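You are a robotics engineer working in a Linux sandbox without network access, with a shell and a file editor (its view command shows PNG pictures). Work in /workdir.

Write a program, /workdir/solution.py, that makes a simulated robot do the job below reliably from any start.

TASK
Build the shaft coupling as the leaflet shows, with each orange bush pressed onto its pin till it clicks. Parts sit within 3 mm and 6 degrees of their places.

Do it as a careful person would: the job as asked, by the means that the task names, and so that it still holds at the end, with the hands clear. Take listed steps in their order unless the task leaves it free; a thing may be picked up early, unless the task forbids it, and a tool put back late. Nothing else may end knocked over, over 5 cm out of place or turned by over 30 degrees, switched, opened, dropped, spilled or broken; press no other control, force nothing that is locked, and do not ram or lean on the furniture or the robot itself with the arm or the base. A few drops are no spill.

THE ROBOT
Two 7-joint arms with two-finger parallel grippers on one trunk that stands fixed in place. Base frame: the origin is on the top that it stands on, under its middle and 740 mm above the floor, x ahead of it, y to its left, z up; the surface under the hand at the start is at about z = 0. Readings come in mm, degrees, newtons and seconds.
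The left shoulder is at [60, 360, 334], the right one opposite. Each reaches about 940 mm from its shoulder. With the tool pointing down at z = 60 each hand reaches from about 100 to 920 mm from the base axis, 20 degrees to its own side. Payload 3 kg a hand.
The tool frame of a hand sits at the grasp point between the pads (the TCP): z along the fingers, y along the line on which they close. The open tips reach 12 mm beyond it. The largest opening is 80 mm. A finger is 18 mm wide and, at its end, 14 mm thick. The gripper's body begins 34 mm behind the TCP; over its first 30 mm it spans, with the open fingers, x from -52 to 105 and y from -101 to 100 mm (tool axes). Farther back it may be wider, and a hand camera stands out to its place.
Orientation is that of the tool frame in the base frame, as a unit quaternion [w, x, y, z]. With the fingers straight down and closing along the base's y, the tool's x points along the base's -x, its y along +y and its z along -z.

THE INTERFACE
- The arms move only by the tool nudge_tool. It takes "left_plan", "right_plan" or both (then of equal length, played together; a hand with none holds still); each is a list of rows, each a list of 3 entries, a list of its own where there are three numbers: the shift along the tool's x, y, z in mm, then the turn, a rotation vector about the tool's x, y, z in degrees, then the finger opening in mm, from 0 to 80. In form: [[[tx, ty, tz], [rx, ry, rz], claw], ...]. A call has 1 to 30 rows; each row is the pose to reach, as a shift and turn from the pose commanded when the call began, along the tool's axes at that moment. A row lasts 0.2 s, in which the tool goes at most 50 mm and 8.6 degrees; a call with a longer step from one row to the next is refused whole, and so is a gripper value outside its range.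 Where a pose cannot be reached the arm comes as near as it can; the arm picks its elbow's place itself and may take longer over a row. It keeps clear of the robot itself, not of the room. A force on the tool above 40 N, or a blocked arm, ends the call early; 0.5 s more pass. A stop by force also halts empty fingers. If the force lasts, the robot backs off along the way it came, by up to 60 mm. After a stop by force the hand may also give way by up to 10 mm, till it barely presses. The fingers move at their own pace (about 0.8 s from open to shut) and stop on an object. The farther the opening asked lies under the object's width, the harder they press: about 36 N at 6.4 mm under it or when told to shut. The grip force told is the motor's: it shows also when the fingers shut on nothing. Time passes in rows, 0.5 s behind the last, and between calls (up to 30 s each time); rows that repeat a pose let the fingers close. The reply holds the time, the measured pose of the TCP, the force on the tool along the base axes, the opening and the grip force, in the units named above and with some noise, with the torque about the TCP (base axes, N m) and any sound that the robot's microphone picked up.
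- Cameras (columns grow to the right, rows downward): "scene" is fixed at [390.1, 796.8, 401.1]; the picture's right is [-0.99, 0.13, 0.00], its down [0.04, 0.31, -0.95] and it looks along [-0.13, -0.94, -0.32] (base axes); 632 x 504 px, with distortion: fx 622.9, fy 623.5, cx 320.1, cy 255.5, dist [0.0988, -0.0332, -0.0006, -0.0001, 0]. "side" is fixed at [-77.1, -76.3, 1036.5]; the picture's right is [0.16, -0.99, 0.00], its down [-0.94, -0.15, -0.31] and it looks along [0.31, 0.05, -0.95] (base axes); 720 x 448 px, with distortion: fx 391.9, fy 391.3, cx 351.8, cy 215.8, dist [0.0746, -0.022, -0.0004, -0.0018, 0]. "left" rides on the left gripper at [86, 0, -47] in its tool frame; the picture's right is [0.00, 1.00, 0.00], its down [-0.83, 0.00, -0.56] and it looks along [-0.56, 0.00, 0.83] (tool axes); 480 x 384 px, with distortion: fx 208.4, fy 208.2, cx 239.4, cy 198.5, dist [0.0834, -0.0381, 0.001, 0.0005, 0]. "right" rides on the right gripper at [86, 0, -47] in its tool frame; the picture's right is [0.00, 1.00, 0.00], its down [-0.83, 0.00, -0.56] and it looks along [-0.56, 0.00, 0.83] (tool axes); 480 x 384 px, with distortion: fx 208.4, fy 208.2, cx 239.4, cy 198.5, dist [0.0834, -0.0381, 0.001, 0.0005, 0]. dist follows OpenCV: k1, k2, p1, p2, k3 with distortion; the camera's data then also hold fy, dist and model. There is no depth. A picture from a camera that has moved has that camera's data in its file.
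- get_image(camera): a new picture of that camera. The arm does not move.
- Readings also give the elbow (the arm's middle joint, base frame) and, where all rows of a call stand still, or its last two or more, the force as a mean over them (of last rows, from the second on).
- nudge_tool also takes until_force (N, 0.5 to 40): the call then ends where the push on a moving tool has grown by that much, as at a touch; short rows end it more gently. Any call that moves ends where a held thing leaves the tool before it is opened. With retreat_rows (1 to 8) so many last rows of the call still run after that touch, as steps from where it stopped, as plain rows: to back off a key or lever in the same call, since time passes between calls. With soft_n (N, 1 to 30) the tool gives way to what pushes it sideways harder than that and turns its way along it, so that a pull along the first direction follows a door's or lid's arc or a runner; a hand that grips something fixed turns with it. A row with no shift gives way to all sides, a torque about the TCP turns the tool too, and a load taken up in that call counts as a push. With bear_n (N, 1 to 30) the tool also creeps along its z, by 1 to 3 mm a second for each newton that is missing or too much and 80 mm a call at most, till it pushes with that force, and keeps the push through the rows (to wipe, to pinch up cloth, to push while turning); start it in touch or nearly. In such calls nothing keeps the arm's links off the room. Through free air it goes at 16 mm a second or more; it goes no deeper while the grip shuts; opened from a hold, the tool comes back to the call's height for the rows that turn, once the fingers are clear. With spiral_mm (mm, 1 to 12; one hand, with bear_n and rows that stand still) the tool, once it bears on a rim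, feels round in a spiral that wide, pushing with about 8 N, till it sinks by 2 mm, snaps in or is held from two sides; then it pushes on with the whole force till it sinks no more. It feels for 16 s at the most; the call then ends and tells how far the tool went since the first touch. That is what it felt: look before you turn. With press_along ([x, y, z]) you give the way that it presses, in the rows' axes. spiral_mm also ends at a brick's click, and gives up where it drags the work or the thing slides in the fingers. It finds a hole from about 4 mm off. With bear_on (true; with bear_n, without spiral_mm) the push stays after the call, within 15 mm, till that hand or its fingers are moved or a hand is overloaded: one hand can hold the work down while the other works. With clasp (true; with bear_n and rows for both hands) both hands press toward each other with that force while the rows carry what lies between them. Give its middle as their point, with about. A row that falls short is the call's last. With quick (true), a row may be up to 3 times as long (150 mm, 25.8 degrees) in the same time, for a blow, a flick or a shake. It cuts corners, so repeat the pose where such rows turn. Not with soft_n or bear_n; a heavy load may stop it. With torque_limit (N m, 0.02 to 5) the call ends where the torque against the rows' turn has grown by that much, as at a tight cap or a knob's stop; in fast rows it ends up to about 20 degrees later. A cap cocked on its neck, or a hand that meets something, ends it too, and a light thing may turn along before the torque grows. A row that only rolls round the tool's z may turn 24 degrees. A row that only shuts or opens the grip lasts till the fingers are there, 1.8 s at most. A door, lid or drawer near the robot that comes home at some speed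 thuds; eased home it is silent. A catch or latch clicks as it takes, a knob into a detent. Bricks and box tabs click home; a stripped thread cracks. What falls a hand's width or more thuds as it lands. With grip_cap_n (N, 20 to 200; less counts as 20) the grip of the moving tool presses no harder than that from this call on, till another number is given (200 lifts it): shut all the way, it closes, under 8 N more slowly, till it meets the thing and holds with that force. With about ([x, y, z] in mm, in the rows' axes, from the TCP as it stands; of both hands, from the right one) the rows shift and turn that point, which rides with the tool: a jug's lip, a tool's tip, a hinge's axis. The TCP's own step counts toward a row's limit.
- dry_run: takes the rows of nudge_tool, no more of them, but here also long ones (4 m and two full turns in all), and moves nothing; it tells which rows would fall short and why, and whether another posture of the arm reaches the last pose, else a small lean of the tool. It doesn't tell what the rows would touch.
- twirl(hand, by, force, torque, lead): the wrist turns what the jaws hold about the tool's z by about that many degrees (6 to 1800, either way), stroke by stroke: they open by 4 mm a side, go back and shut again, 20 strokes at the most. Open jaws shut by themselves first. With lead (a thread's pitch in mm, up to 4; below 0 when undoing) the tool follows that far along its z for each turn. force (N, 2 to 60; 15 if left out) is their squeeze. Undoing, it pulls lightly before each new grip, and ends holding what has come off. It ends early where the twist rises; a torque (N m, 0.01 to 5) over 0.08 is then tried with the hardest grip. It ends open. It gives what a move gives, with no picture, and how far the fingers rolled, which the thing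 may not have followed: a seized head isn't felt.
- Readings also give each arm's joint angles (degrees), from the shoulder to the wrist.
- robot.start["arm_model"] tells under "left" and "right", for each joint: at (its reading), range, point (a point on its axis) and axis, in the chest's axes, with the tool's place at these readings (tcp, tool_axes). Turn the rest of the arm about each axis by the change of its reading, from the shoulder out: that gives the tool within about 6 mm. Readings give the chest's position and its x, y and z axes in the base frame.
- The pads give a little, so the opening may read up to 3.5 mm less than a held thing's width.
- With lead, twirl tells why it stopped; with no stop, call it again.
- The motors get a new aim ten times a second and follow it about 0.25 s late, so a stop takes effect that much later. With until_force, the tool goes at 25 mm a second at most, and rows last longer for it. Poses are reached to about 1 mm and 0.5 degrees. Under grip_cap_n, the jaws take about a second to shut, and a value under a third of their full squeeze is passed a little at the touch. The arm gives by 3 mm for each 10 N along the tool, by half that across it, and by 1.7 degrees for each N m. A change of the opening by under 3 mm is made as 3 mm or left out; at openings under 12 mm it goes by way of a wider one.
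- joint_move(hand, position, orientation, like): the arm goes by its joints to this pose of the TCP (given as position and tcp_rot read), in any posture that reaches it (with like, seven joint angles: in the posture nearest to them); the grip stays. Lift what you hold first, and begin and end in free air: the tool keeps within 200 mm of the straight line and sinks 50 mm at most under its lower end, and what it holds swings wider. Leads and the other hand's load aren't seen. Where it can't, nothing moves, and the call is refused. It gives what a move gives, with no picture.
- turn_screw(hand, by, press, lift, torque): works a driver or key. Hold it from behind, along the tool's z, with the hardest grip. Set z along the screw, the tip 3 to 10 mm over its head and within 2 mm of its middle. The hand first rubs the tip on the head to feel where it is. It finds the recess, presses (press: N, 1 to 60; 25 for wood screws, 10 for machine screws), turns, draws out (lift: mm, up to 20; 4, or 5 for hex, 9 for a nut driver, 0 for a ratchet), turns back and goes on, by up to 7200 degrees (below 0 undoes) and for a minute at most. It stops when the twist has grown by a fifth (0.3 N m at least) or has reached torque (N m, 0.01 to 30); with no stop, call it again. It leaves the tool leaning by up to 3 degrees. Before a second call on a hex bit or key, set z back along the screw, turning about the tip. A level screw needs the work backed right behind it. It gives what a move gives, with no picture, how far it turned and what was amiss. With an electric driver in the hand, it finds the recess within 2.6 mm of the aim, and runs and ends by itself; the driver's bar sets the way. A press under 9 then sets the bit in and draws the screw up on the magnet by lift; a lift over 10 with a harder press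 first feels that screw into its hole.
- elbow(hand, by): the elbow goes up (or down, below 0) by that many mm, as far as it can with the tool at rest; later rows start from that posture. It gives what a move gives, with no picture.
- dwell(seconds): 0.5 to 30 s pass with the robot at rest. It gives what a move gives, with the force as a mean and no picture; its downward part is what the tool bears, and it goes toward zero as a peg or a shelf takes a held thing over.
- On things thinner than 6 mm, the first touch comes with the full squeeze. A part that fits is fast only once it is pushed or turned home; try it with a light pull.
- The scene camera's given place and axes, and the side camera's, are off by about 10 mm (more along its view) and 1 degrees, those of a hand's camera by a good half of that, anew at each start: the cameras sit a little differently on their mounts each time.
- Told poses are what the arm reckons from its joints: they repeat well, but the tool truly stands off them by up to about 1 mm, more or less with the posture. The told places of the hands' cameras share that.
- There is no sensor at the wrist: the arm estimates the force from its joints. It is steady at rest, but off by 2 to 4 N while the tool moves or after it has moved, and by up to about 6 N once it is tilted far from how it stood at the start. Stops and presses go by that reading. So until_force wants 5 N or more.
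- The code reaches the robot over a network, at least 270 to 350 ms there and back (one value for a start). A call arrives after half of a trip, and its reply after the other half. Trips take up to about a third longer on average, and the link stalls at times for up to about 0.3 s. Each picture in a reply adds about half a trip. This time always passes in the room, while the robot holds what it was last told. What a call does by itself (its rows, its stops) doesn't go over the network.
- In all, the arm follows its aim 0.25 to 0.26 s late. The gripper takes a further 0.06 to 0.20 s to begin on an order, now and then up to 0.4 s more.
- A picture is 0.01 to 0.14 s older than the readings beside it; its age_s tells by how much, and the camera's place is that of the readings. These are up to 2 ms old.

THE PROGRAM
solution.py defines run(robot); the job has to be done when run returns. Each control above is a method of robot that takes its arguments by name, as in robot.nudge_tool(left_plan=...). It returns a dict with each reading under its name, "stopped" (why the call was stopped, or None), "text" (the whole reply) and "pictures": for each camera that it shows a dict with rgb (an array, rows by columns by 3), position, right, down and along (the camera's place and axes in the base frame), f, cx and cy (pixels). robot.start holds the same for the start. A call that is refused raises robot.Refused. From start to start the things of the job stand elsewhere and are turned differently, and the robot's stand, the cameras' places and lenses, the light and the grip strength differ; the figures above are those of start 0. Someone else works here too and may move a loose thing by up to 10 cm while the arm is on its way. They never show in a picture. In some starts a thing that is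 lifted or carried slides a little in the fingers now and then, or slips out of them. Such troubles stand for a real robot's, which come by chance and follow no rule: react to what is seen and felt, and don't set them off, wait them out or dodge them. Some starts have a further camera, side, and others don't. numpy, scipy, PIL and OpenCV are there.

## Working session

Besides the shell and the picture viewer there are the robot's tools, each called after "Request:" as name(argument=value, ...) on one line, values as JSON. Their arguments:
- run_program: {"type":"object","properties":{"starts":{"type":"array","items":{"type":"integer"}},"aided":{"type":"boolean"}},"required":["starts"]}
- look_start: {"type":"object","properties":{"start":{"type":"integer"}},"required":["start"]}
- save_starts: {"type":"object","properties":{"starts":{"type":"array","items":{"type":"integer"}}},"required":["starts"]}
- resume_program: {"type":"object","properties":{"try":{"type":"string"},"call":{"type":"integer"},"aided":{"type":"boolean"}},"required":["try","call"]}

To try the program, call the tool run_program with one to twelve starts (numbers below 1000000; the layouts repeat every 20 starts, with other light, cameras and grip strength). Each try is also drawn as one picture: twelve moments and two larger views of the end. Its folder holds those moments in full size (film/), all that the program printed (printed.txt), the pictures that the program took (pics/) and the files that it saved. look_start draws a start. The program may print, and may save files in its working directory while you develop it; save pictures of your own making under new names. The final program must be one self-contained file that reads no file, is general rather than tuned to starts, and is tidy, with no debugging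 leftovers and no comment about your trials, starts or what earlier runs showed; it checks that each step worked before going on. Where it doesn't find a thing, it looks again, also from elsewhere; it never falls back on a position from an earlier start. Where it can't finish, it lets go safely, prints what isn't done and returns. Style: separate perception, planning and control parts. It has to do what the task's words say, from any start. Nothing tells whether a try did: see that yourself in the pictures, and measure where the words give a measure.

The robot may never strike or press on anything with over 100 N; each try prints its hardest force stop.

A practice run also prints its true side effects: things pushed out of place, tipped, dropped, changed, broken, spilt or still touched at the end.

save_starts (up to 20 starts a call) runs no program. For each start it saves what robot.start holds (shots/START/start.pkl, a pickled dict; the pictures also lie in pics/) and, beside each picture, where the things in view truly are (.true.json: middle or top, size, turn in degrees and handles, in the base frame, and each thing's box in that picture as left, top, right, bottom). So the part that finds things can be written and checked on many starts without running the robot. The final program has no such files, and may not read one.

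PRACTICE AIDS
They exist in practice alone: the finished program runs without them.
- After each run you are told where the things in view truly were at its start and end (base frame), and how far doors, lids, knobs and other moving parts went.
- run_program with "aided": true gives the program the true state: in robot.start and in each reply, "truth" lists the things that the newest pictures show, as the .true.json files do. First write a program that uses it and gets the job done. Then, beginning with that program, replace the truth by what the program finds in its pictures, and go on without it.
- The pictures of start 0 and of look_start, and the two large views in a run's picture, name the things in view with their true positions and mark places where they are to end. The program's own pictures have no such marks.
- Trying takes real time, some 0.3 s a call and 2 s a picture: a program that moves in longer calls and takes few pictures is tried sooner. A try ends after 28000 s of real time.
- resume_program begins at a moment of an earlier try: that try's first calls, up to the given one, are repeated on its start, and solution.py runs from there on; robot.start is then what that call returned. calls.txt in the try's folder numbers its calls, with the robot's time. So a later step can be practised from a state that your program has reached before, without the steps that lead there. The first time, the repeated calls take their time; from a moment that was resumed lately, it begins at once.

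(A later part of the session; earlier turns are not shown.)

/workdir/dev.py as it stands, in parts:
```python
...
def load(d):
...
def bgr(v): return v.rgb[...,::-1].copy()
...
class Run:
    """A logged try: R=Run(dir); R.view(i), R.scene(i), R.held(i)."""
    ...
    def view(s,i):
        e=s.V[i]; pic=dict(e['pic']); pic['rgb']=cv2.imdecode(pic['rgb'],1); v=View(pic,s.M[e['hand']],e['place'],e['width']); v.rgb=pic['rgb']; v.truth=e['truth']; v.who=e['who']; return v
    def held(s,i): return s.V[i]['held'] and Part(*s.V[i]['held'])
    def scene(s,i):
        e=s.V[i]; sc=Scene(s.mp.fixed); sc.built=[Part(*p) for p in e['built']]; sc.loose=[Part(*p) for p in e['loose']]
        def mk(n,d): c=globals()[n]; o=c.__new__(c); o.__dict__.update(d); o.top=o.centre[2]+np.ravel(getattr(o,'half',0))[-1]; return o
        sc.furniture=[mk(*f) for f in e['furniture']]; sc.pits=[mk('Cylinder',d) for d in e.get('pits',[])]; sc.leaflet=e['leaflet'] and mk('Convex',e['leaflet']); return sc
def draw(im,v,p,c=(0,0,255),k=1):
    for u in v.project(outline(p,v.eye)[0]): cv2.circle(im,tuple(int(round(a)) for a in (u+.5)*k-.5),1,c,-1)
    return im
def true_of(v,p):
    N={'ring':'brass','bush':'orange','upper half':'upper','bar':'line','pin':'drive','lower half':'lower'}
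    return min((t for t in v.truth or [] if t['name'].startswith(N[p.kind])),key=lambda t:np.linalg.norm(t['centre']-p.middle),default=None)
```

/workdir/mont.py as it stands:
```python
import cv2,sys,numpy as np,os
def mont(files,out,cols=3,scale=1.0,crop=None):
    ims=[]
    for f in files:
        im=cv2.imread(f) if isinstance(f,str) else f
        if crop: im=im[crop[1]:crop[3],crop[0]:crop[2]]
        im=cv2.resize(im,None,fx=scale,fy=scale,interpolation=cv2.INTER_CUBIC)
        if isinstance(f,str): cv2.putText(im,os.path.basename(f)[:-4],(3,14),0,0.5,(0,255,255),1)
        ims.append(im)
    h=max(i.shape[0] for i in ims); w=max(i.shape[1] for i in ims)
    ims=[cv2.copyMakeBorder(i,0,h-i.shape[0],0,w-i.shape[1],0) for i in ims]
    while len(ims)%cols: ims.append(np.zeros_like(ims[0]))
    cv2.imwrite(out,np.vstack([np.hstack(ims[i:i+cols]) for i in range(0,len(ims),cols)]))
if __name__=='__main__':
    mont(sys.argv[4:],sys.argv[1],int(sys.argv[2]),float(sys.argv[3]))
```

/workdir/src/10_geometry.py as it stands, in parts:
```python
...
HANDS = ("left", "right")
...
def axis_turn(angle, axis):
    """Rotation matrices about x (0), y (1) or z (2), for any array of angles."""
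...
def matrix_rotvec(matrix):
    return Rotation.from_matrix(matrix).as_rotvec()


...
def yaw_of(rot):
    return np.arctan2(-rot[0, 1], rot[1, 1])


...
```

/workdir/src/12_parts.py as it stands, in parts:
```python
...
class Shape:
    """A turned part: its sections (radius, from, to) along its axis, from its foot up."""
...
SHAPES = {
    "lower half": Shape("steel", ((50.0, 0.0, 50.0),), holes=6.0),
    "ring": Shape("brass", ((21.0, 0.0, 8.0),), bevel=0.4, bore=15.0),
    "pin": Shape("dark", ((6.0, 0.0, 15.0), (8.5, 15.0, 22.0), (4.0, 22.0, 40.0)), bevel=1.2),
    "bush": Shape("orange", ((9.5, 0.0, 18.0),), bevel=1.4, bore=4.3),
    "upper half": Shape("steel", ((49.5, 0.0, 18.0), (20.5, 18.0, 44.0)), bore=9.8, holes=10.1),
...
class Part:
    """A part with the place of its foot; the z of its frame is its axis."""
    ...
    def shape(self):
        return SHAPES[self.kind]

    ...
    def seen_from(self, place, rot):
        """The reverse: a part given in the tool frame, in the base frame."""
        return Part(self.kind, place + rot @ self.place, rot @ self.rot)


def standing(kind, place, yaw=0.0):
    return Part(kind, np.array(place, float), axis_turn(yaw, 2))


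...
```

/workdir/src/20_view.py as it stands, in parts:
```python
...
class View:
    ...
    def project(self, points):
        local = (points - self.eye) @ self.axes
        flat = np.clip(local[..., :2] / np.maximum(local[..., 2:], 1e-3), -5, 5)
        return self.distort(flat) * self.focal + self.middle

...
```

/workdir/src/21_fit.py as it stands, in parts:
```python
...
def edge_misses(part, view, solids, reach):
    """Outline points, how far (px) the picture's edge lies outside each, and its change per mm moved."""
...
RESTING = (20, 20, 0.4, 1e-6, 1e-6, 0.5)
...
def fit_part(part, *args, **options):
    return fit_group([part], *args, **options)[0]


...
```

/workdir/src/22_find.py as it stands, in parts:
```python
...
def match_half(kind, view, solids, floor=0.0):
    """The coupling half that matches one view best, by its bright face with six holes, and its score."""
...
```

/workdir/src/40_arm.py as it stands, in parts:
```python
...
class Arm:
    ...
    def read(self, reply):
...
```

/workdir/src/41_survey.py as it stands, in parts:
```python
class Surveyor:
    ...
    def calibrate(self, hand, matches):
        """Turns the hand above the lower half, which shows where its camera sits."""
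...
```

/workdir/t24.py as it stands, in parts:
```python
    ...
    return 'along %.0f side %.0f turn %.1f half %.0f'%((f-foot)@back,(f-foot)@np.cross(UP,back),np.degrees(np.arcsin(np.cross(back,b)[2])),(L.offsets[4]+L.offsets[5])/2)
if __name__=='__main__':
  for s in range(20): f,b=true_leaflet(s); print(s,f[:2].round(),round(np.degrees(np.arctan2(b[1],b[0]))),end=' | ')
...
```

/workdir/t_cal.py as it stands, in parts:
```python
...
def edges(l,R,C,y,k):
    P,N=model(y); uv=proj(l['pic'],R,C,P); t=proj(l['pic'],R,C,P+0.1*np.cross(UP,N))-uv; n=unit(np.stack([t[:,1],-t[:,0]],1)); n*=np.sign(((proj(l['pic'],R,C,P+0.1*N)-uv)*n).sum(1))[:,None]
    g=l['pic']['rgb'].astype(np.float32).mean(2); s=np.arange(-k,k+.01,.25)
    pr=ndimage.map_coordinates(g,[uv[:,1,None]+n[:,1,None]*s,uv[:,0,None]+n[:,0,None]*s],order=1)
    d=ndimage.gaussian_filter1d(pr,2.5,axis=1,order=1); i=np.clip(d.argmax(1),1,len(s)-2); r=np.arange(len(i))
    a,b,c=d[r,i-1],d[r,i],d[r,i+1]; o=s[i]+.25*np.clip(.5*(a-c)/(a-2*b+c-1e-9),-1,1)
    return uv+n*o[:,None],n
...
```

```bash
cd /workdir && sed -n 412,545p runs/019_start77/log.txt | cut -c1-250
```

```text
336 jm l park<take t751 [307.8 620.4 331.5] err [-0.  -0.6 -0.1] F [1.6, 1.1, -0.7] w 24.8 q [ 27 -72 -56 147 -52  91  45] dq 4 
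337 jm r take t754 [ 420.  -304.6  378. ] err [-0.3 -0.9  0.2] F [-0.4, -0.5, 0.2] w 15.8 q [ 42 -40 -28 144 -18  73   1] dq 2 
338 jm r take t757 [297.6  90.4 138.6] err [-0.6 -0.3 -0.1] F [-0.9, 0.2, 0.4] w 15.8 q [ 67  19  -3 121  -9  58 -19] dq 2 
   REACH ('bush', 'right', array([297.6,  90.4,  19.3]), 'yaw 90 tilt 20 cost 2.8', 33, False, 'FIT')
340 go r take t760 [297.6  90.4 138.6] err [ 0.1  0.1 -0. ] F [-2.0, 0.4, 0.1] w 32.9  
341 look r take view 94
342 go r take t766 [298.1  90.8  40.8] err [ 0.1 -0.4  0.5] F [-3.4, 0.0, 1.5] w 32.9  
343 look r take view 95
344 go r take t769 [297.7  91.5  18.9] err [ 0.5 -0.  -0.4] F [-1.7, -0.2, 0.3] w 32.9  
345 look r take view 96
346 go r grip<take t772 [297.7  91.5  18.9] err [ 0.4 -0.  -0.3] F [-1.7, -0.5, 0.5] w 18.0  
   GRIP True FIT held [-6.6  0.4 17.3] [ 19.7   0.2 -53.8] bush [297.7  91.8   9.1] off [-0.3  0.8  0.1] tilt 0/0
347 go r rise<take t775 [297.7  91.5 138.6] err [ 0.2 -0.5  0.1] F [0.6, -0.2, 0.5] w 18.0  
348 jm r seat t777 [331.6  44.8 138.3] err [-26.   30.5  -2.3] F [-1.0, 0.7, -1.6] w 0.0 q [ 65  19  -5 122   1  59  -2] dq 39 ['heard: thud', 'stopped (right hand): the held thing left the tool; the commanded pose is now the measured one']
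!!! SETBACK a bush slipped out of the hand
349 jm r look_around<recover t780 [293.4  57.1 191.1] err [-0.2 -0.8  0.2] F [-0.3, 1.3, -1.1] w 0.0 q [ 57  13   4 121  -1  71   1] dq 1 
350 go r look_around<recover t782 [293.4  57.1 191.1] err [-0.3 -0.5  0.1] F [-0.4, 1.3, -1.1] w 20.0  
351 look r look_around<recover view 97
352 jm r look_around<recover t785 [414.6 124.1 191.1] err [-0.  -0.  -0.2] F [-0.3, 0.7, 0.1] w 20.0 q [53 33  2 90 -3 82 -4] dq 3 
353 look r look_around<recover view 98
354 jm r look_around<recover t788 [295.9 195.6 191.1] err [-0.2  0.4 -0.2] F [-0.9, 0.1, -0.6] w 20.0 q [64 34  2 89  1 82  6] dq 2 
355 look r look_around<recover view 99
   SCENE up(382,-200,22) ba(388,206,47) built 13 missing ['bush']
356 jm r look_around<search t793 [324.8  46.2 191.1] err [-0.1 -0.8 -0.3] F [-0.2, 0.9, 0.5] w 20.0 q [ 57  14   0 120  -1  71  -2] dq 0 
357 look r look_around<search view 100
358 jm r look_around<search t796 [408.3 156.8 191.1] err [ 0.5  0.2 -0.1] F [-1.3, 0.4, 0.9] w 20.0 q [56 37  1 82 -2 85 -3] dq 2 
359 look r look_around<search view 101
360 jm r look_around<search t800 [270.8 173.8 191.1] err [-0.6  0.2  0.3] F [0.1, 0.5, 0.6] w 20.0 q [66 28  2 98  2 79  7] dq 1 
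361 look r look_around<search view 102
   SCENE up(382,-200,22) ba(388,206,47) built 13 missing ['bush']
362 jm r look_around<search t804 [287.1  24.1 191.1] err [-0.5 -0.4 -0.2] F [-0.4, 2.3, -0.4] w 20.0 q [ 60   8   0 128   0  69   0] dq 1 
363 look r look_around<search view 103
364 jm r look_around<search t807 [446.5  -7.1 191.1] err [ 0.9  0.1 -0.6] F [-0.8, 0.5, 0.5] w 20.0 q [ 40  20   1 111   5  74   8] dq 1 
365 look r look_around<search view 104
366 jm r look_around<search t811 [364.7 138.8 191.1] err [-0.1  0.5 -0.3] F [-1.1, 0.3, 1.3] w 20.0 q [56 30  3 94 -2 80  0] dq 1 
367 look r look_around<search view 105
   SCENE up(382,-200,22) ba(388,206,47) built 13 missing ['bush']
368 jm r look_around<search t815 [368.7  82.7 191.1] err [0.4 0.5 0.4] F [-0.9, 2.4, 0.1] w 20.0 q [ 54  23   2 106  -3  76  -3] dq 3 
369 look r look_around<search view 106
370 jm r look_around<search t818 [329.4 237.8 191.1] err [ 0.4  0.4 -0.4] F [-0.9, -0.5, -0.4] w 20.0 q [62 45  4 70  0 90  6] dq 1 
371 look r look_around<search view 107
   SCENE up(382,-200,22) ba(388,206,47) built 13 missing ['bush']
372 jm r look_around<search t823 [353.8  20.2 191.1] err [ 0.4 -0.6  0.3] F [-1.4, 2.1, -0.5] w 20.0 q [ 52  13   1 121  -3  71  -5] dq 1 
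373 look r look_around<search view 108
374 jm r look_around<search t827 [ 365.5 -160.8  191.1] err [-0.   1.2 -0.5] F [0.6, 1.7, 0.1] w 20.0 q [ 41  -4  -8 143   0  65   3] dq 3 
375 look r look_around<search view 109
   SCENE up(382,-200,22) ba(388,206,47) built 13 missing ['bush']
376 jm r look_around<search t832 [212.6 128.9 191.1] err [ 1.  -1.   0.5] F [-1.0, 0.7, 0.1] w 20.0 q [ 71  18   0 114   5  73   8] dq 1 
377 look r look_around<search view 110
378 jm r look_around<search t836 [ 94.5 141.4 191.1] err [ 0.9 -0.1  0.3] F [0.0, 1.2, -0.2] w 20.0 q [ 75   7   4 132  32  50  57] dq 3 
379 look r look_around<search view 111
   SCENE up(382,-200,22) ba(388,206,47) built 13 missing ['bush']
380 jm r park<look_around t840 [ 390.1 -226.   362.3] err [-0.2 -0.7 -0.4] F [-1.0, 0.0, 1.2] w 20.0 q [ 53 -40 -27 148 -18  71  38] dq 1 
381 jm r park<look_around t842 [ 307.8 -620.4  331.5] err [-0.4  0.1 -0.9] F [-1.3, 0.1, 1.1] w 20.0 q [ 27 -72 -56 147 -52  91  45] dq 4 
382 jm l look_around<search t846 [373.7 311.  221.1] err [ 0.  -0.2  0.4] F [2.6, -0.3, 1.5] w 24.8 q [ 12 -16  -5 151   2  70   6] dq 0 
383 go l look_around<search t848 [373.7 311.  221.1] err [ 0.  -0.2  0.4] F [2.8, -0.3, 1.2] w 20.0  
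384 look l look_around<search view 112
385 jm l look_around<search t850 [413.3 391.8 191.1] err [-0.1  1.   0. ] F [1.7, -0.3, 2.0] w 20.0 q [  6  -6 -11 145  -3  65  -2] dq 4 
386 look l look_around<search view 113
   SCENE up(382,-200,22) ba(388,206,47) bu(394,506,9) built 13 missing []
387 jm l take t854 [394.2 506.7 136.3] err [-0.   0.3  0.8] F [1.7, 1.9, 1.2] w 20.0 q [-21  -7  -3 162  -1  25  -8] dq 2 
   REACH ('bush', 'left', array([394.2, 506.7,  16.5]), 'yaw 15 tilt 0 cost 0.9', 33, False, 'FIT')
389 go l take t857 [394.2 506.7 136.3] err [0.2 0.4 0. ] F [1.6, 2.0, 0.8] w 32.9  
390 look l take view 114
391 go l take t862 [393.9 505.9  38. ] err [-0.1  0.8 -0.2] F [0.6, 0.7, 0.4] w 32.9  
392 look l take view 115
393 go l take t866 [394.3 506.5  16.5] err [0.1 0.  0.2] F [1.5, 0.3, 1.3] w 32.9  
394 look l take view 116
395 go l grip<take t869 [394.3 506.5  16.5] err [0.1 0.  0.3] F [1.4, 0.5, 1.5] w 22.9  
   GRIP False FIT held [-0.3  0.1 16.7] [  0.1  -0.  -57.3] bush [394.6 506.7   9.1] off [ 0.6  0.7 -0.9] tilt 0/90
396 go l take t870 [394.3 506.5  16.5] err [0.1 0.  0.3] F [1.4, 0.4, 1.5] w 32.8  
!!! SETBACK the fingers missed a bush
397 go l rise<recover t873 [394.3 506.5 136.3] err [-0.2  0.   0.1] F [0.5, 1.9, 2.7] w 32.8  
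398 jm l look_around<recover t876 [435.5 456.1 191.1] err [-0.3  0.2  0.1] F [1.1, 0.6, -0.6] w 32.8 q [-17  -1   0 140   6  65   9] dq 1 
399 go l look_around<recover t878 [435.5 456.1 191.1] err [-0.3  0.6  0.2] F [1.3, 0.1, -0.7] w 19.8  
400 look l look_around<recover view 117
401 jm l look_around<recover t881 [518.1 567.3 191.1] err [0.5 0.4 0.5] F [1.5, 0.6, 1.5] w 19.8 q [-21  17  -4 115   3  73   3] dq 3 
402 look l look_around<recover view 118
403 jm l look_around<recover t884 [359.2 604.5 191.1] err [-0.4  0.8 -0.3] F [1.8, 1.6, -0.4] w 19.8 q [-42  -1   0 140   8  65  13] dq 6 
404 look l look_around<recover view 119
   SCENE up(382,-200,22) ba(388,206,47) bu(385,499,9) built 13 missing []
405 jm l take t889 [385.3 499.4 136.3] err [ 0.3 -0.5  0. ] F [2.1, 1.9, 0.5] w 19.8 q [-24  -9   1 164   0  24  22] dq 1 
   REACH ('bush', 'left', array([385.3, 499.4,  16.6]), 'yaw 45 tilt 0 cost 1.1', 33, False, 'FIT')
407 go l take t891 [385.3 499.4 136.3] err [-0.3  0.5  0.1] F [1.9, 2.2, 0.3] w 32.8  
408 look l take view 120
409 go l take t897 [385.5 499.4  38.1] err [-0.1  0.4  0.5] F [1.5, 0.9, 0.8] w 32.8  
410 look l take view 121
411 go l take t900 [385.2 498.9  16.5] err [-0.6 -0.   0.4] F [1.7, 1.9, 1.4] w 32.8  
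412 look l take view 122
413 go l grip<take t903 [385.2 498.9  16.5] err [-0.6 -0.   0.5] F [1.8, 1.7, 1.7] w 17.8  
   GRIP True FIT held [-0.1 -0.3 16.9] [  0.1   0.3 -57.3] bush [384.8 498.8   9.1] off [-1.2 -1.2  0.1] tilt 0/90
414 go l rise<take t906 [385.2 498.9 136.3] err [-0.2  0.5 -0.2] F [-1.5, 1.9, 1.5] w 17.8  
415 jm l seat t911 [331.3  43.4 136.6] err [ 0.3 -0.1  0.4] F [2.3, 0.7, 1.1] w 17.8 q [ 72   0 -23 153   0  27  48] dq 28 
   REACH ('bush', 'left', array([331.3,  43.4,  73.9]), 'yaw -1 tilt 0 cost 6.2', 25, False, 'FIT')
417 look l look_with_load<seat view 123
   HELD [-0.1 -0.  13.9] [  0.1   0.  -57.3] bush [331.7  43.3 132.1] off [-1.3  0.3  3.1] tilt 0/90
   SEAT [331.6  44.1  57.1] lower half [330.7   8.8  25.1] off [ 0.7 -0.2 -5.9] tilt 0/0 yaw 0.7
418 go l line_up<seat t915 [331.5  44.2  96. ] err [0.3 0.2 0.5] F [-0.2, 0.4, 1.0] w 17.8  
419 look l look_with_load<seat view 124
   HELD [-0.1 -0.  13.9] [  0.1   0.  -57.3] bush [331.9  44.4  91.6] off [-1.1  0.4  2.6] tilt 0/90
   SEAT [331.6  44.2  57.1] lower half [330.7   8.9  25.1] off [ 0.7 -0.1 -5.9] tilt 0/0 yaw 0.8
420 go l line_up<seat t917 [331.6  44.2  93. ] err [0.3 0.1 0.6] F [-0.1, 0.4, 0.3] w 17.8  
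421 go l push_in<seat t919 [331.6  44.2  63.9] err [ 0.3 -0.1 27.9] F [-0.4, 0.0, -0.5] w 17.8  ["stopped in row 5 (left hand): the force on the tool changed by as much as was asked; the commanded pose now lies on the row's line, as far along as th"]
422 go l push_in<seat t921 [331.6  44.2  63.9] err [ 0.4 -0.2 27.9] F [-0.5, 0.7, -0.2] w 17.8  ["stopped in row 5 (left hand): the force on the tool changed by as much as was asked; the commanded pose now lies on the row's line, as far along as th"]
423 go l seat t922 [331.6  44.2  96. ] err [-0.3  0.6 -0.2] F [-0.8, 1.1, -0.2] w 17.8  
424 look l look_with_load<seat view 125
   HELD [-0.1 -0.  13.9] [  0.1   0.  -57.3] bush [331.4  44.8  90.9] off [-0.6 -0.2  2.9] tilt 0/90
   SEAT [331.7  44.1  57. ] lower half [330.9   8.8  25. ] off [ 0.9 -0.2 -6. ] tilt 0/0 yaw 0.8
425 go l line_up<seat t924 [331.6  44.2  92.9] err [-0.4  0.7  0.2] F [-0.4, 1.9, 0.0] w 17.8  
426 go l line_up<seat t926 [332.   43.4  92.9] err [0.1 0.4 0.2] F [-0.8, 2.3, 0.1] w 17.8  
427 go l push_in<seat t928 [332.   43.4  63.9] err [ 0.1  0.3 27.8] F [-1.0, 2.9, 0.7] w 17.8  ["stopped in row 5 (left hand): the force on the tool changed by as much as was asked; the commanded pose now lies on the row's line, as far along as th"]
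428 go l push_in<seat t930 [332.   43.4  63.9] err [ 0.3  0.1 27.8] F [-0.6, 3.3, 0.5] w 17.8  ["stopped in row 5 (left hand): the force on the tool changed by as much as was asked; the commanded pose now lies on the row's line, as far along as th"]
429 go l push_in<seat t947 [332.   43.4  91.7] err [ 0.7  0.2 -0.7] F [-0.1, -3.1, 9.6] w 17.8  ['the left tool went since the first touch: [0.3, 0.1, -0.7]']
430 go l seat t948 [332.7  43.6  95.9] err [ 0.2  1.8 -2.7] F [1.4, 0.0, 0.4] w 17.8  
431 look l look_with_load<seat view 126
   HELD [-0.1 -0.  13.9] [  0.1   0.  -57.3] bush [333.   45.4  88.3] off [-1.   0.4  1.3] tilt 0/90
   SEAT [331.6  44.7  57. ] lower half [330.7   9.2  25. ] off [ 0.7  0.2 -6. ] tilt 0/0 yaw 0.7
432 go l line_up<seat t951 [331.5  44.7  92.9] err [-0.2  1.9 -2.3] F [1.5, -0.3, 0.8] w 17.8  
433 go l line_up<seat t952 [331.6  44.7  90.6] err [-0.4 -0.4  0.1] F [1.2, -0.3, 1.0] w 17.8  
434 go l push_in<seat t954 [331.6  44.7  63.9] err [ 0.  -0.5 26.8] F [0.7, -0.5, 2.0] w 17.8  ["stopped in row 4 (left hand): the force on the tool changed by as much as was asked; the commanded pose now lies on the row's line, as far along as th"]
435 go l push_in<seat t956 [331.6  44.7  63.9] err [ 0.2 -0.6 26.7] F [1.2, 0.3, 2.8] w 17.8  ["stopped in row 5 (left hand): the force on the tool changed by as much as was asked; the commanded pose now lies on the row's line, as far along as th"]
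436 go l push_in<seat t973 [331.6  44.7  90.6] err [ 2.9 -0.7 -1.3] F [3.8, -1.2, 5.3] w 17.8  ['the left tool went since the first touch: [2.7, 0.1, -1.4]']
437 go l seat t975 [334.5  44.   95.9] err [-0.4  1.3 -1.2] F [0.5, -0.2, -1.0] w 17.8  
!!! SETBACK a bush does not go into its seat
438 go l rise<recover t976 [334.5  44.  136.6] err [-0.5  0.8 -0.8] F [1.4, 0.6, 0.2] w 17.8  
439 jm l put_down<recover t979 [ 179.9 -111.9  133.6] err [ 0.9 -0.1  0.3] F [1.2, 1.0, -0.3] w 17.8 q [ 78  10  -2 140   0  30  45] dq 2 
   REACH ('bush', 'left', array([ 179.9, -111.9,   13.9]), 'yaw -30 tilt 0 cost 0.2', 28, False, 'FIT')
441 look l look_with_load<put_down view 127
   HELD [-0.1 -0.  13.9] [  0.1   0.  -57.3] bush [ 180.9 -112.   129. ] off [-1.1 -0.   1. ] tilt 0/90
442 go l put_down<recover t987 [ 179.9 -111.9   21.9] err [0.3 0.2 0.1] F [0.5, 0.0, 0.7] w 17.8  
443 go l put_down<recover t990 [ 179.9 -111.9   12.4] err [0.4 0.  2.2] F [-0.1, 0.7, 1.4] w 17.8  ["stopped in row 11 (left hand): the force on the tool changed by as much as was asked; the commanded pose now lies on the row's line, as far along as 
444 go l release<put_down t992 [ 179.9 -111.9   14.6] err [0.4 0.  0. ] F [0.2, 0.4, 0.9] w 27.7  
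445 go l rise<put_down t995 [ 179.9 -111.9  133.6] err [-0.1 -0.7 -0.1] F [0.4, 0.8, -0.7] w 27.7  
446 jm l look_around<recover t998 [ 272.1 -113.1  191.1] err [-0.3  0.5  0.1] F [-0.1, -0.7, 1.2] w 27.7 q [ 62  19   3 112   1  74   5] dq 1 
```

```bash
cd /workdir && cat > t28.py <<'EOF'
exec(open('dev.py').read())
R=Run('019_start67'); ims=[]
def crop(v,p,parts,h=60,k=3):
    u=np.clip(v.project(p),h,v.size-h-1).astype(int); im=cv2.resize(bgr(v),None,fx=k,fy=k,interpolation=cv2.INTER_CUBIC)
    for q,c in parts: draw(im,v,q,c,k)
    return im[(u[1]-h)*k:(u[1]+h)*k,(u[0]-h)*k:(u[0]+h)*k]
for i in (32,33,34):
    v=R.view(i); t=standing('ring',[327,96,0]); f=fit_part(t,[v],[]); print(f.place); ims.append(crop(v,t.middle,[(f,(0,0,255))],70,2))
for i in (35,36):
    v=R.view(i); p=R.held(i).seen_from(v.place,v.rot); ims.append(crop(v,p.middle,[(p,(0,0,255))],70,2))
v=R.view(37); t=standing('ring',[330.1,9.7,50.3]); ims.append(crop(v,t.middle,[(t,(0,0,255))],35,4))
R=Run('019_start77')
for i in (113,114,115,116,117,118):
    v=R.view(i); t=standing('bush',[394,506,0]) if i<117 else standing('bush',[386,500,0]); ims.append(crop(v,t.middle,[],35,4))
for i in (94,95,96):
    v=R.view(i); t=standing('bush',[298,91,0]); ims.append(crop(v,t.middle,[],35,4))
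for i in (123,124,93):
    v=R.view(i); t=R.held(i).seen_from(v.place,v.rot) if R.held(i) else R.scene(i).flange; ims.append(crop(v,t.middle,[],35,4))
mont(ims,'v/a.png',6,1.0)
EOF
python t28.py
```

```text
[328.27  94.69   0.  ]
[326.99  93.84  -0.  ]
[327.39  92.45   0.  ]
```

View /workdir/v/a.png

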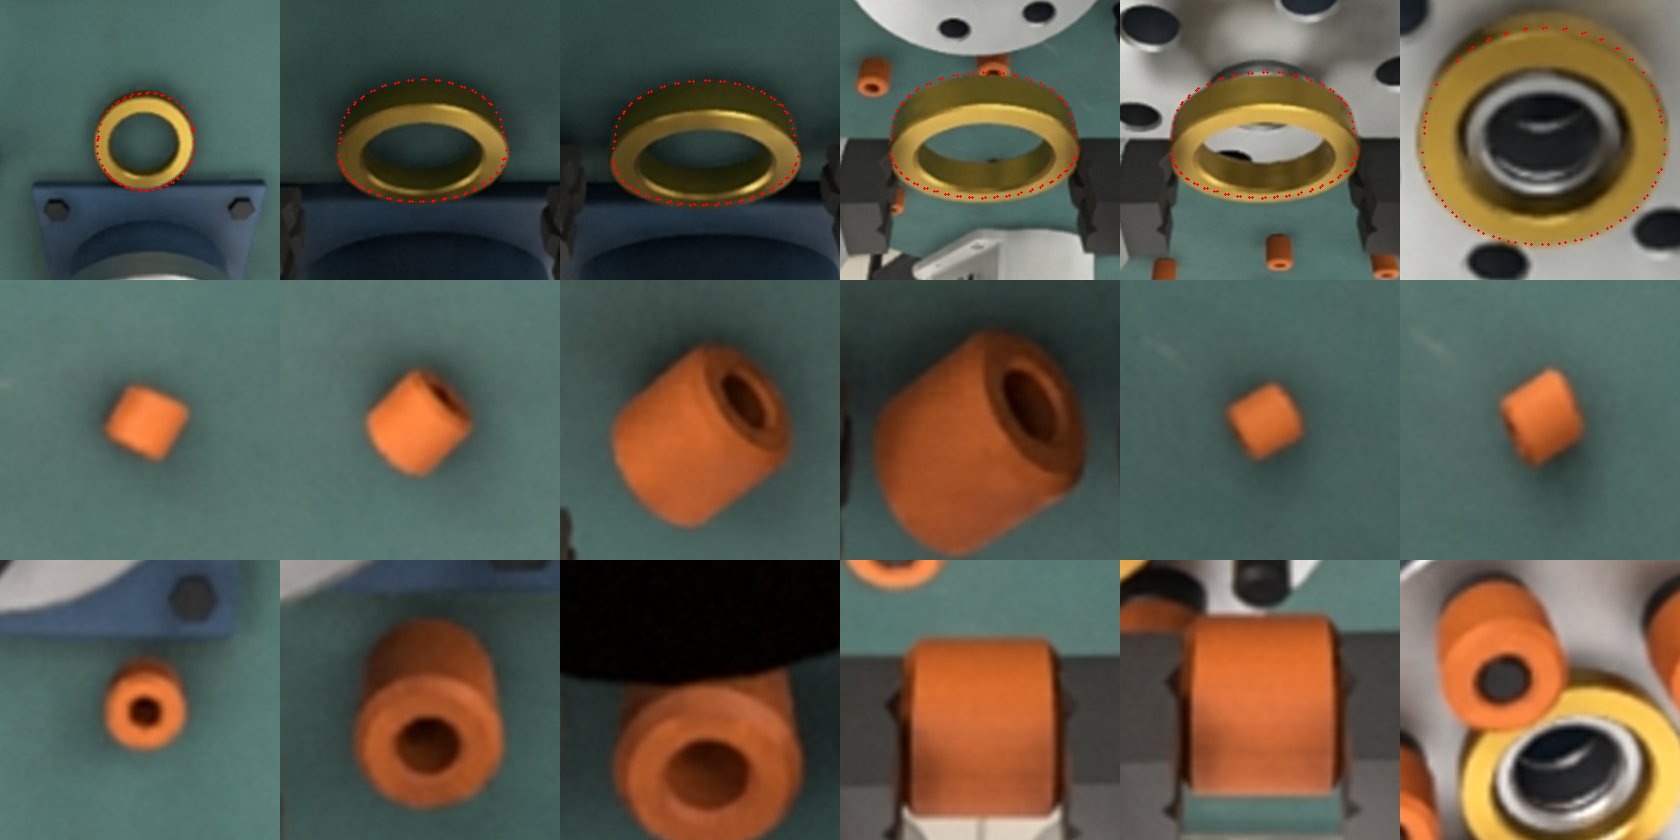

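```bash
cd /workdir && cat > t29.py <<'EOF'
import re,glob,sys,numpy as np
np.set_printoptions(precision=1,suppress=True,linewidth=200)
for d in sorted(sum((glob.glob('runs/%s*'%a) for a in sys.argv[1:]),[])):
    E={'left':[],'right':[]}; S={'left':[],'right':[]}; h=yaw=None
    for l in open(d+'/log.txt'):
        m=re.match(r"   REACH \('[a-z ]+', '(\w+)'.*yaw (-?\d+)",l)
        if m: h,yaw=m[1],np.radians(float(m[2]))
        m=re.match(r"   (GRIP True FIT|HELD) .* off \[(.*)\] tilt 0/[0-3]\b",l)
        if m and h:
            o=np.array(m[2].split(),float); E[h].append([o[0]*np.cos(yaw)+o[1]*np.sin(yaw),-o[0]*np.sin(yaw)+o[1]*np.cos(yaw),o[2]])
    print(d[5:],*['%s n%d %s sd %s'%(h,len(e),np.median(e,0),np.std(e,0)) for h,e in E.items() if e])
EOF
python t29.py 019 018 013 012; sed -n 150,189p src/21_fit.py; sed -n 30,50p runs/019_start67/log.txt | cut -c1-200
```

```text
012_start21 left n16 [ 0.6 -0.3  1.1] sd [0.7 0.3 0.9] right n17 [0.8 0.  0.3] sd [0.5 0.4 2.2]
013_start23 left n4 [ 0.6 -0.1  0.2] sd [0.6 0.4 0.4] right n18 [ 0.4 -0.3  0.1] sd [0.4 0.5 0.3]
013_start24 right n76 [1.6 0.2 0. ] sd [0.7 0.5 0.4]
013_start25 left n8 [ 1.8 -0.5  0.1] sd [0.8 0.3 0.7] right n6 [ 0.3  0.6 -0.1] sd [0.9 1.  0.2]
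013_start38 left n5 [ 0.9 -0.2 -0.1] sd [0.7 0.2 0.4] right n9 [ 0.7 -0.3  0.2] sd [0.9 0.2 0.5]
018_start43 left n20 [ 1.2  0.1 -0.2] sd [0.5 0.3 0.5] right n27 [1.  0.2 0.1] sd [0.5 0.4 0.3]
019_start60 left n30 [1.3 0.  0.1] sd [0.9 0.4 0.3] right n15 [1.2 0.1 0. ] sd [0.7 0.5 0.8]
019_start62 left n24 [1.5 0.1 0.1] sd [1.2 0.3 1.2] right n23 [ 0.9 -0.1  0.2] sd [0.4 0.3 0.5]
019_start64 left n24 [ 0.2 -0.   0.1] sd [0.8 0.4 0.2] right n21 [0.9 0.  0.1] sd [0.4 0.5 0.5]
019_start65 left n30 [1.5 0.2 0. ] sd [0.8 0.7 0.5] right n18 [1.  0.1 0.1] sd [0.4 0.3 0.4]
019_start67 left n30 [ 1.9 -0.  -0.2] sd [0.8 0.5 0.7] right n18 [ 0.9 -0.  -0.2] sd [0.9 0.4 1.4]
019_start70 left n31 [ 1.2 -0.3  0.1] sd [0.9 0.5 0.5] right n11 [1.1 0.6 0.1] sd [0.6 0.6 0.9]
019_start76 left n21 [1.  0.1 0.1] sd [0.6 0.3 1. ] right n25 [ 0.3 -0.1  0. ] sd [1.1 0.4 0.3]
019_start77 left n18 [1.1 0.1 0.1] sd [0.4 0.4 0.2] right n19 [1.  0.1 0.1] sd [0.4 0.3 0.5]
019_start78 left n37 [0.8 0.1 0. ] sd [0.7 0.4 0.6] right n11 [ 0.5 -0.2  0.1] sd [1.  0.6 0.5]
019_start79 left n36 [0.9 0.1 0.1] sd [1.  0.4 0.5] right n8 [ 0.3 -0.   0.1] sd [0.8 0.3 0.2]
    return part.in_frame_of(view.place, view.rot)


def calibrate(mount, sightings):
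    """Corrects a camera's mount so that all views show the lower half in one place; returns that.

    Each sighting is a view, the lower half as that view alone puts it, and how
    far (mm) the arm's own reckoning of its place may be off against the first view.
    """
    flange = sightings[0][1]
    yaw = yaw_about_z(flange.rot)
    flange = standing(flange.kind, [*flange.place[:2], 0], yaw)
    marks = [view.project(standing(own.kind, own.place, yaw + wrap(yaw_about_z(own.rot) - yaw, HOLE_PITCH)).holes())
             for view, own, _ in sightings]
    sigmas = np.r_[[8] * 3, [0.02] * 3, 50, 50, 0.01, 1e-6, 1e-6, 1, np.repeat([s for _, _, s in sightings], 3)]
    drift = np.zeros(len(sigmas))
    for reach in (0, 0, 0, 4, 3, 2, 2):
        slopes, misses = [], []
        for index, (view, _, _) in enumerate(sightings):
            own = slice(12 + 3 * index, 15 + 3 * index)
            seen = flange.moved(drift[own])
            points, miss, gains = edge_misses(seen, view, (), reach) if reach else point_misses(seen.holes(), view, marks[index])
            rows = np.zeros((len(miss), len(sigmas)))
            rows[:, :6] = -twist_slopes(points, gains, view.eye, view.rot)
            rows[:, 6:12] = twist_slopes(points, gains, flange.place, np.eye(3))
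            rows[:, own] = gains
            slopes.append(rows)
            misses.append(miss)
        step = robust_step(np.concatenate(slopes), np.concatenate(misses), sigmas, drift)
        mount.offset, mount.turn = mount.offset + step[:3], rotvec_matrix(step[3:6]) @ mount.turn
        flange = flange.moved(step[6:9], rotvec_matrix(step[9:12]), flange.place)
        drift += step
    return flange


def point_misses(points, view, targets):
    """As edge_misses, for points whose places in the picture are known."""
    pixels = view.project(points)
    slopes = (view.project(points[:, None] + 0.1 * np.eye(3)) - pixels[:, None]) / 0.1
    return np.repeat(points, 2, 0), (targets - pixels).ravel(), slopes.transpose(0, 2, 1).reshape(-1, 3)
30 jm l calibrate<survey t51 [334.5   2.2 190. ] err [ 0.1 -0.1 -0.2] F [-0.6, -0.5, 0.5] w 19.6 q [ 53  -3   0 146   0  37  22] dq 8 
31 look l calibrate<survey view 12
32 go l calibrate<survey t54 [334.5   2.2 125. ] err [ 0.1  0.  -0.5] F [-0.4, -0.4, -0.4] w 19.6  
33 look l calibrate<survey view 13
34 go l calibrate<survey t59 [334.5   2.2 125. ] err [-0.1 -0.1 -0.3] F [-1.4, -0.3, 0.7] w 19.6  
35 look l calibrate<survey view 14
36 go l calibrate<survey t63 [334.5   2.2 125. ] err [-0.1  0.  -0.3] F [0.1, -0.9, -0.4] w 19.6  
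37 look l calibrate<survey view 15
38 go l calibrate<survey t65 [334.5   2.2 190. ] err [-0.3  0.1 -0.3] F [-1.1, -0.3, 0.2] w 19.6  
39 jm l park<calibrate t69 [447.2 303.7 344.2] err [-0.7  0.7  0.2] F [-0.3, -0.4, 0.1] w 19.6 q [ 30 -30 -19 145 -11  64 -53] dq 0 
40 jm l park<calibrate t72 [307.8 620.4 331.5] err [-0.1  0.6  0.1] F [-0.7, -0.4, 0.8] w 19.6 q [ 27 -72 -56 146 -52  91  44] dq 4 
41 jm r calibrate<survey t75 [ 391.9 -323.9  357. ] err [-0.1 -1.   0.3] F [-0.3, -0.9, 0.8] w 19.8 q [ 38 -46 -27 151 -20  72  41] dq 2 
42 jm r calibrate<survey t78 [330.4   9.6 190. ] err [-0.3  0.1  0.1] F [0.1, 0.0, 0.3] w 19.8 q [ 46  -2   8 145   0  37  54] dq 0 
43 look r calibrate<survey view 16
44 go r calibrate<survey t84 [330.4   9.6 125. ] err [-0.2  0.2  0.1] F [-0.8, 0.3, 0.1] w 19.8  
45 look r calibrate<survey view 17
46 go r calibrate<survey t88 [330.4   9.6 125. ] err [0.1 0.  0.2] F [-1.2, -0.2, 0.1] w 19.8  
47 look r calibrate<survey view 18
48 go r calibrate<survey t93 [330.4   9.6 125. ] err [ 0.2 -0.1  0.4] F [0.3, -0.7, 1.0] w 19.8  
49 look r calibrate<survey view 19
50 go r calibrate<survey t95 [330.4   9.6 190. ] err [-0.2 -0.8  0.1] F [-0.8, -0.3, 1.0] w 19.8  
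```

```bash
cd /workdir && nproc && cat > t30.py <<'EOF'
exec(open('dev.py').read())
# cache: sightings per run and hand + last take views with truth
out={}
for d in sorted(glob.glob('runs/019*'))+['runs/018_start43','runs/013_start24','runs/013_start25']:
    R=Run(d); 
    for h in HANDS:
        idx=[i for i,e in enumerate(R.V) if e['hand']==h]
        e=R.V[idx[0]]; m=R.M[h]; m.turn=m.told.copy(); v=R.view(idx[0]); m.offset=v.rot.T@(np.array(e['pic']['position'])-v.place)
        far=[R.view(i) for i in idx if R.V[i]['who']=='survey']; close=[R.view(i) for i in idx if R.V[i]['who'].startswith('calibrate')]
        fl=Part(*R.V[25]['built'][0])
        S=[]
        for v in close[::-1]+far:
            sc,own=match_half('lower half',v,R.mp.fixed)
            if sc>0.8 and np.linalg.norm(own.place-fl.place)<25: S.append((v,own,0.05 if v in close[1:] else 0.5))
        T=[]
        for i in idx:
            e=R.V[i]
            if e['who']=='take' and e['place'][2]<95 and i+1<len(R.V) and R.V[i+1]['held']:
                v=R.view(i); k=R.V[i+1]['held'][0]; t=true_of(v,standing(k,v.place*[1,1,0]))
                if t and t['tilt']==0 and abs(t['centre'][2]-SHAPES[k].height/2)<1 and np.hypot(*(t['centre']-v.place)[:2])<12: T.append((v,standing(k,[*t['centre'][:2],0],np.radians(t['yaw']))))
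        for v in [s[0] for s in S]+[t[0] for t in T]: v.rgb=None
        out[d,h]=(m,S,T)
    print(d,flush=True)
pickle.dump(out,open('/tmp/cal.pkl','wb'))
EOF
time python t30.py | tail -1
```

```text
2
runs/013_start25
real	1m34.890s
user	0m35.795s
sys	0m26.481s
```

```bash
cd /workdir && cat > t31.py <<'EOF'
exec(open('dev.py').read())
import copy as cp
D=pickle.load(open('/tmp/cal.pkl','rb')); O={k:(m.offset.copy(),m.turn.copy()) for k,(m,_,_) in D.items()}
def trial(hc,R,H,hole,verbose=False):
    global HOLE_CIRCLE
    HOLE_CIRCLE=hc; SHAPES['lower half']=Shape('steel',((R,0.,H),),holes=hole)
    rows=[]; K={}; res=[]
    for k,(m,S,T) in D.items():
        m.offset,m.turn=O[k][0].copy(),O[k][1].copy()
        fl=calibrate(m,S); E=[]
        v=S[0][0]; p,mi,g=edge_misses(fl,v,(),2); outer=np.hypot(*(p-fl.place)[:,:2].T)>45
        res.append([np.median(mi[outer]),np.median(mi[~outer]),np.std(mi)])
        for v,t in T:
            f=fit_part(t,[v],[],RESTING); y=yaw_of(v.rot); e=(f.place-t.place)@axis_turn(y,2); E.append(e); K.setdefault(t.kind,[]).append(e)
        if E: rows.append(np.median(E,0))
        if verbose: print(k,len(S),len(E),E and np.median(E,0), m.offset-O[k][0], np.degrees(matrix_rotvec(m.turn@O[k][1].T)))
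    print((hc,R,H,hole),'mean',np.mean(rows,0),'sd',np.std(rows,0),{k:np.mean(v,0)[0].round(2) for k,v in K.items()},'res',np.mean(res,0),flush=True)
if __name__=='__main__':
  trial(34.75,50,50,6,True)
  for a in [(35,50,50,6),(35,50.5,50,6),(35,50.5,50,6.3),(35.2,50.7,50,6.1),(34.75,50,49,6)]: trial(*a)
EOF
time python t31.py
```

```text
Traceback (most recent call last):
  File "/workdir/t31.py", line 3, in <module>
    D=pickle.load(open('/tmp/cal.pkl','rb')); O={k:(m.offset.copy(),m.turn.copy()) for k,(m,_,_) in D.items()}
EOFError: Ran out of input

real	0m1.819s
user	0m0.667s
sys	0m1.178s
```

```bash
cd /workdir && free -m | head -2; python - <<'EOF'
s=open('t30.py').read()
s=s.replace("        for v in [s[0] for s in S]+[t[0] for t in T]: v.rgb=None\n","        for v,k in [(s[0],'steel') for s in S]+[(t[0],t[1].shape.material) for t in T]: v.rgb=None; v.evidence={}; v.edges={k:v.edges[k]}; v.truth=None\n")
open('t30.py','w').write(s)
EOF
time python t30.py | tail -1; ls -la /tmp/cal.pkl; time python t31.py
```

```text
               total        used        free      shared  buff/cache   available
Mem:            3984         445        2513          13        1246        3538
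runs/013_start25
-rw-r--r-- 1 agent agent 282404366 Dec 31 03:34 /tmp/cal.pkl
('runs/019_start60', 'left') 5 10 [1.97 0.29 0.13] [ 6.42  6.42 -5.1 ] [-0.14 -0.22 -0.05]
('runs/019_start60', 'right') 6 4 [1.05 0.21 0.08] [ 0.01 -0.73 -2.44] [-0.53  0.59 -0.37]
('runs/019_start62', 'left') 5 7 [ 2.49 -0.1   0.01] [ 3.94  3.61 -5.47] [0.58 0.24 0.05]
('runs/019_start62', 'right') 7 8 [ 1.53 -0.14  0.17] [-1.15 -2.49  1.1 ] [-0.22 -0.25  0.33]
('runs/019_start64', 'left') 6 8 [ 1.24 -0.11  0.24] [-7.65  0.24  4.1 ] [-0.16  0.41 -0.38]
('runs/019_start64', 'right') 6 7 [1.2  0.09 0.09] [-0.22 -0.2  -1.31] [-0.13 -0.11 -0.2 ]
('runs/019_start65', 'left') 5 10 [2.05 0.56 0.22] [-0.27  4.01 -0.77] [-0.04  0.96 -0.37]
('runs/019_start65', 'right') 5 6 [ 1.57  0.29 -0.  ] [ 3.74 -4.29 -8.83] [0.09 0.55 0.17]
('runs/019_start67', 'left') 5 10 [ 2.42 -0.35  0.12] [-0.74  4.67  3.42] [-0.78  0.48 -0.38]
('runs/019_start67', 'right') 5 6 [2.54 0.12 0.11] [-5.78 -3.53 -6.11] [-0.15  0.44  0.42]
('runs/019_start70', 'left') 4 11 [ 1.95 -0.23  0.13] [  5.23   1.95 -12.69] [ 0.16  0.63 -0.15]
('runs/019_start70', 'right') 10 4 [0.69 0.78 0.08] [  5.61   0.97 -12.02] [ 0.38  0.67 -0.46]
('runs/019_start76', 'left') 6 8 [ 1.76 -0.2   0.13] [-1.23  3.42 -4.65] [-0.69  0.28 -0.43]
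('runs/019_start76', 'right') 5 8 [ 1.52 -0.07  0.1 ] [ 1.1   2.36 -0.51] [-0.05  0.46  0.18]
('runs/019_start77', 'left') 5 6 [ 1.64 -0.14  0.05] [-0.15 -0.08 -5.81] [-0.62  0.37 -0.29]
('runs/019_start77', 'right') 5 6 [1.58 0.02 0.04] [-0.27  0.27  1.8 ] [ 0.5  -0.06  0.45]
('runs/019_start78', 'left') 5 12 [1.46 0.17 0.16] [8.61 4.08 2.62] [-0.73  1.01 -0.39]
('runs/019_start78', 'right') 5 3 [ 2.37 -0.4   0.1 ] [ 0.58 -6.64 -1.22] [-0.38  0.25 -0.28]
('runs/019_start79', 'left') 5 12 [2.12 0.33 0.04] [ 0.01 -2.05  5.75] [-0.26  0.4  -0.2 ]
('runs/019_start79', 'right') 7 3 [ 1.61  0.12 -0.02] [ 0.48  0.72 -6.36] [0.5  0.49 0.2 ]
('runs/018_start43', 'left') 6 8 [1.74 0.35 0.14] [-3.68  0.05  1.52] [ 0.99 -0.47  0.3 ]
('runs/018_start43', 'right') 6 9 [1.48 0.29 0.09] [ 0.38 -0.36 -0.22] [ 0.38 -0.08 -0.43]
('runs/013_start24', 'left') 6 0 [] [  4.77   6.73 -10.74] [-0.15 -0.27 -0.1 ]
('runs/013_start24', 'right') 6 63 [2.23 0.56 0.1 ] [-1.07 -2.21 -3.93] [ 0.54  0.53 -0.09]
('runs/013_start25', 'left') 5 4 [ 2.36 -0.77 -0.  ] [-7.46  5.92 11.52] [-0.19  0.14 -0.09]
('runs/013_start25', 'right') 5 3 [ 0.98 -1.4   0.08] [-10.2    4.15   0.19] [ 0.18  0.36 -0.14]
(34.75, 50, 50, 6) mean [1.74 0.01 0.1 ] sd [0.49 0.44 0.06] {'ring': np.float64(2.04), 'pin': np.float64(1.47), 'bush': np.float64(2.28), 'upper half': np.float64(-0.2), 'bar': np.float64(2.97)} res [-0.04 -0.06  0.31]
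(35, 50, 50, 6) mean [ 1.79 -0.01  0.1 ] sd [0.49 0.46 0.06] {'ring': np.float64(2.06), 'pin': np.float64(1.46), 'bush': np.float64(2.33), 'upper half': np.float64(-0.1), 'bar': np.float64(3.02)} res [ 0.04 -0.11  0.28]
(35, 50.5, 50, 6) mean [ 2.09 -0.04  0.1 ] sd [0.5  0.44 0.05] {'ring': np.float64(1.87), 'pin': np.float64(1.78), 'bush': np.float64(2.66), 'upper half': np.float64(-0.53), 'bar': np.float64(3.07)} res [-0.06 -0.08  0.33]
(35, 50.5, 50, 6.3) mean [ 2.13 -0.04  0.11] sd [0.49 0.45 0.05] {'ring': np.float64(2.66), 'pin': np.float64(1.79), 'bush': np.float64(2.67), 'upper half': np.float64(-0.51), 'bar': np.float64(2.9)} res [-0.05  0.13  0.37]
(35.2, 50.7, 50, 6.1) mean [ 2.14 -0.04  0.09] sd [0.5  0.46 0.05] {'ring': np.float64(2.08), 'pin': np.float64(1.92), 'bush': np.float64(2.53), 'upper half': np.float64(-0.23), 'bar': np.float64(1.64)} res [-0.06 -0.04  0.33]
(34.75, 50, 49, 6) mean [0.61 0.   0.05] sd [0.49 0.46 0.12] {'ring': np.float64(1.04), 'pin': np.float64(0.37), 'bush': np.float64(0.9), 'upper half': np.float64(-0.41), 'bar': np.float64(1.58)} res [-0.04 -0.06  0.32]
real	0m36.893s
user	0m35.868s
sys	0m1.527s

real	0m13.246s
user	0m15.639s
sys	0m0.148s
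```

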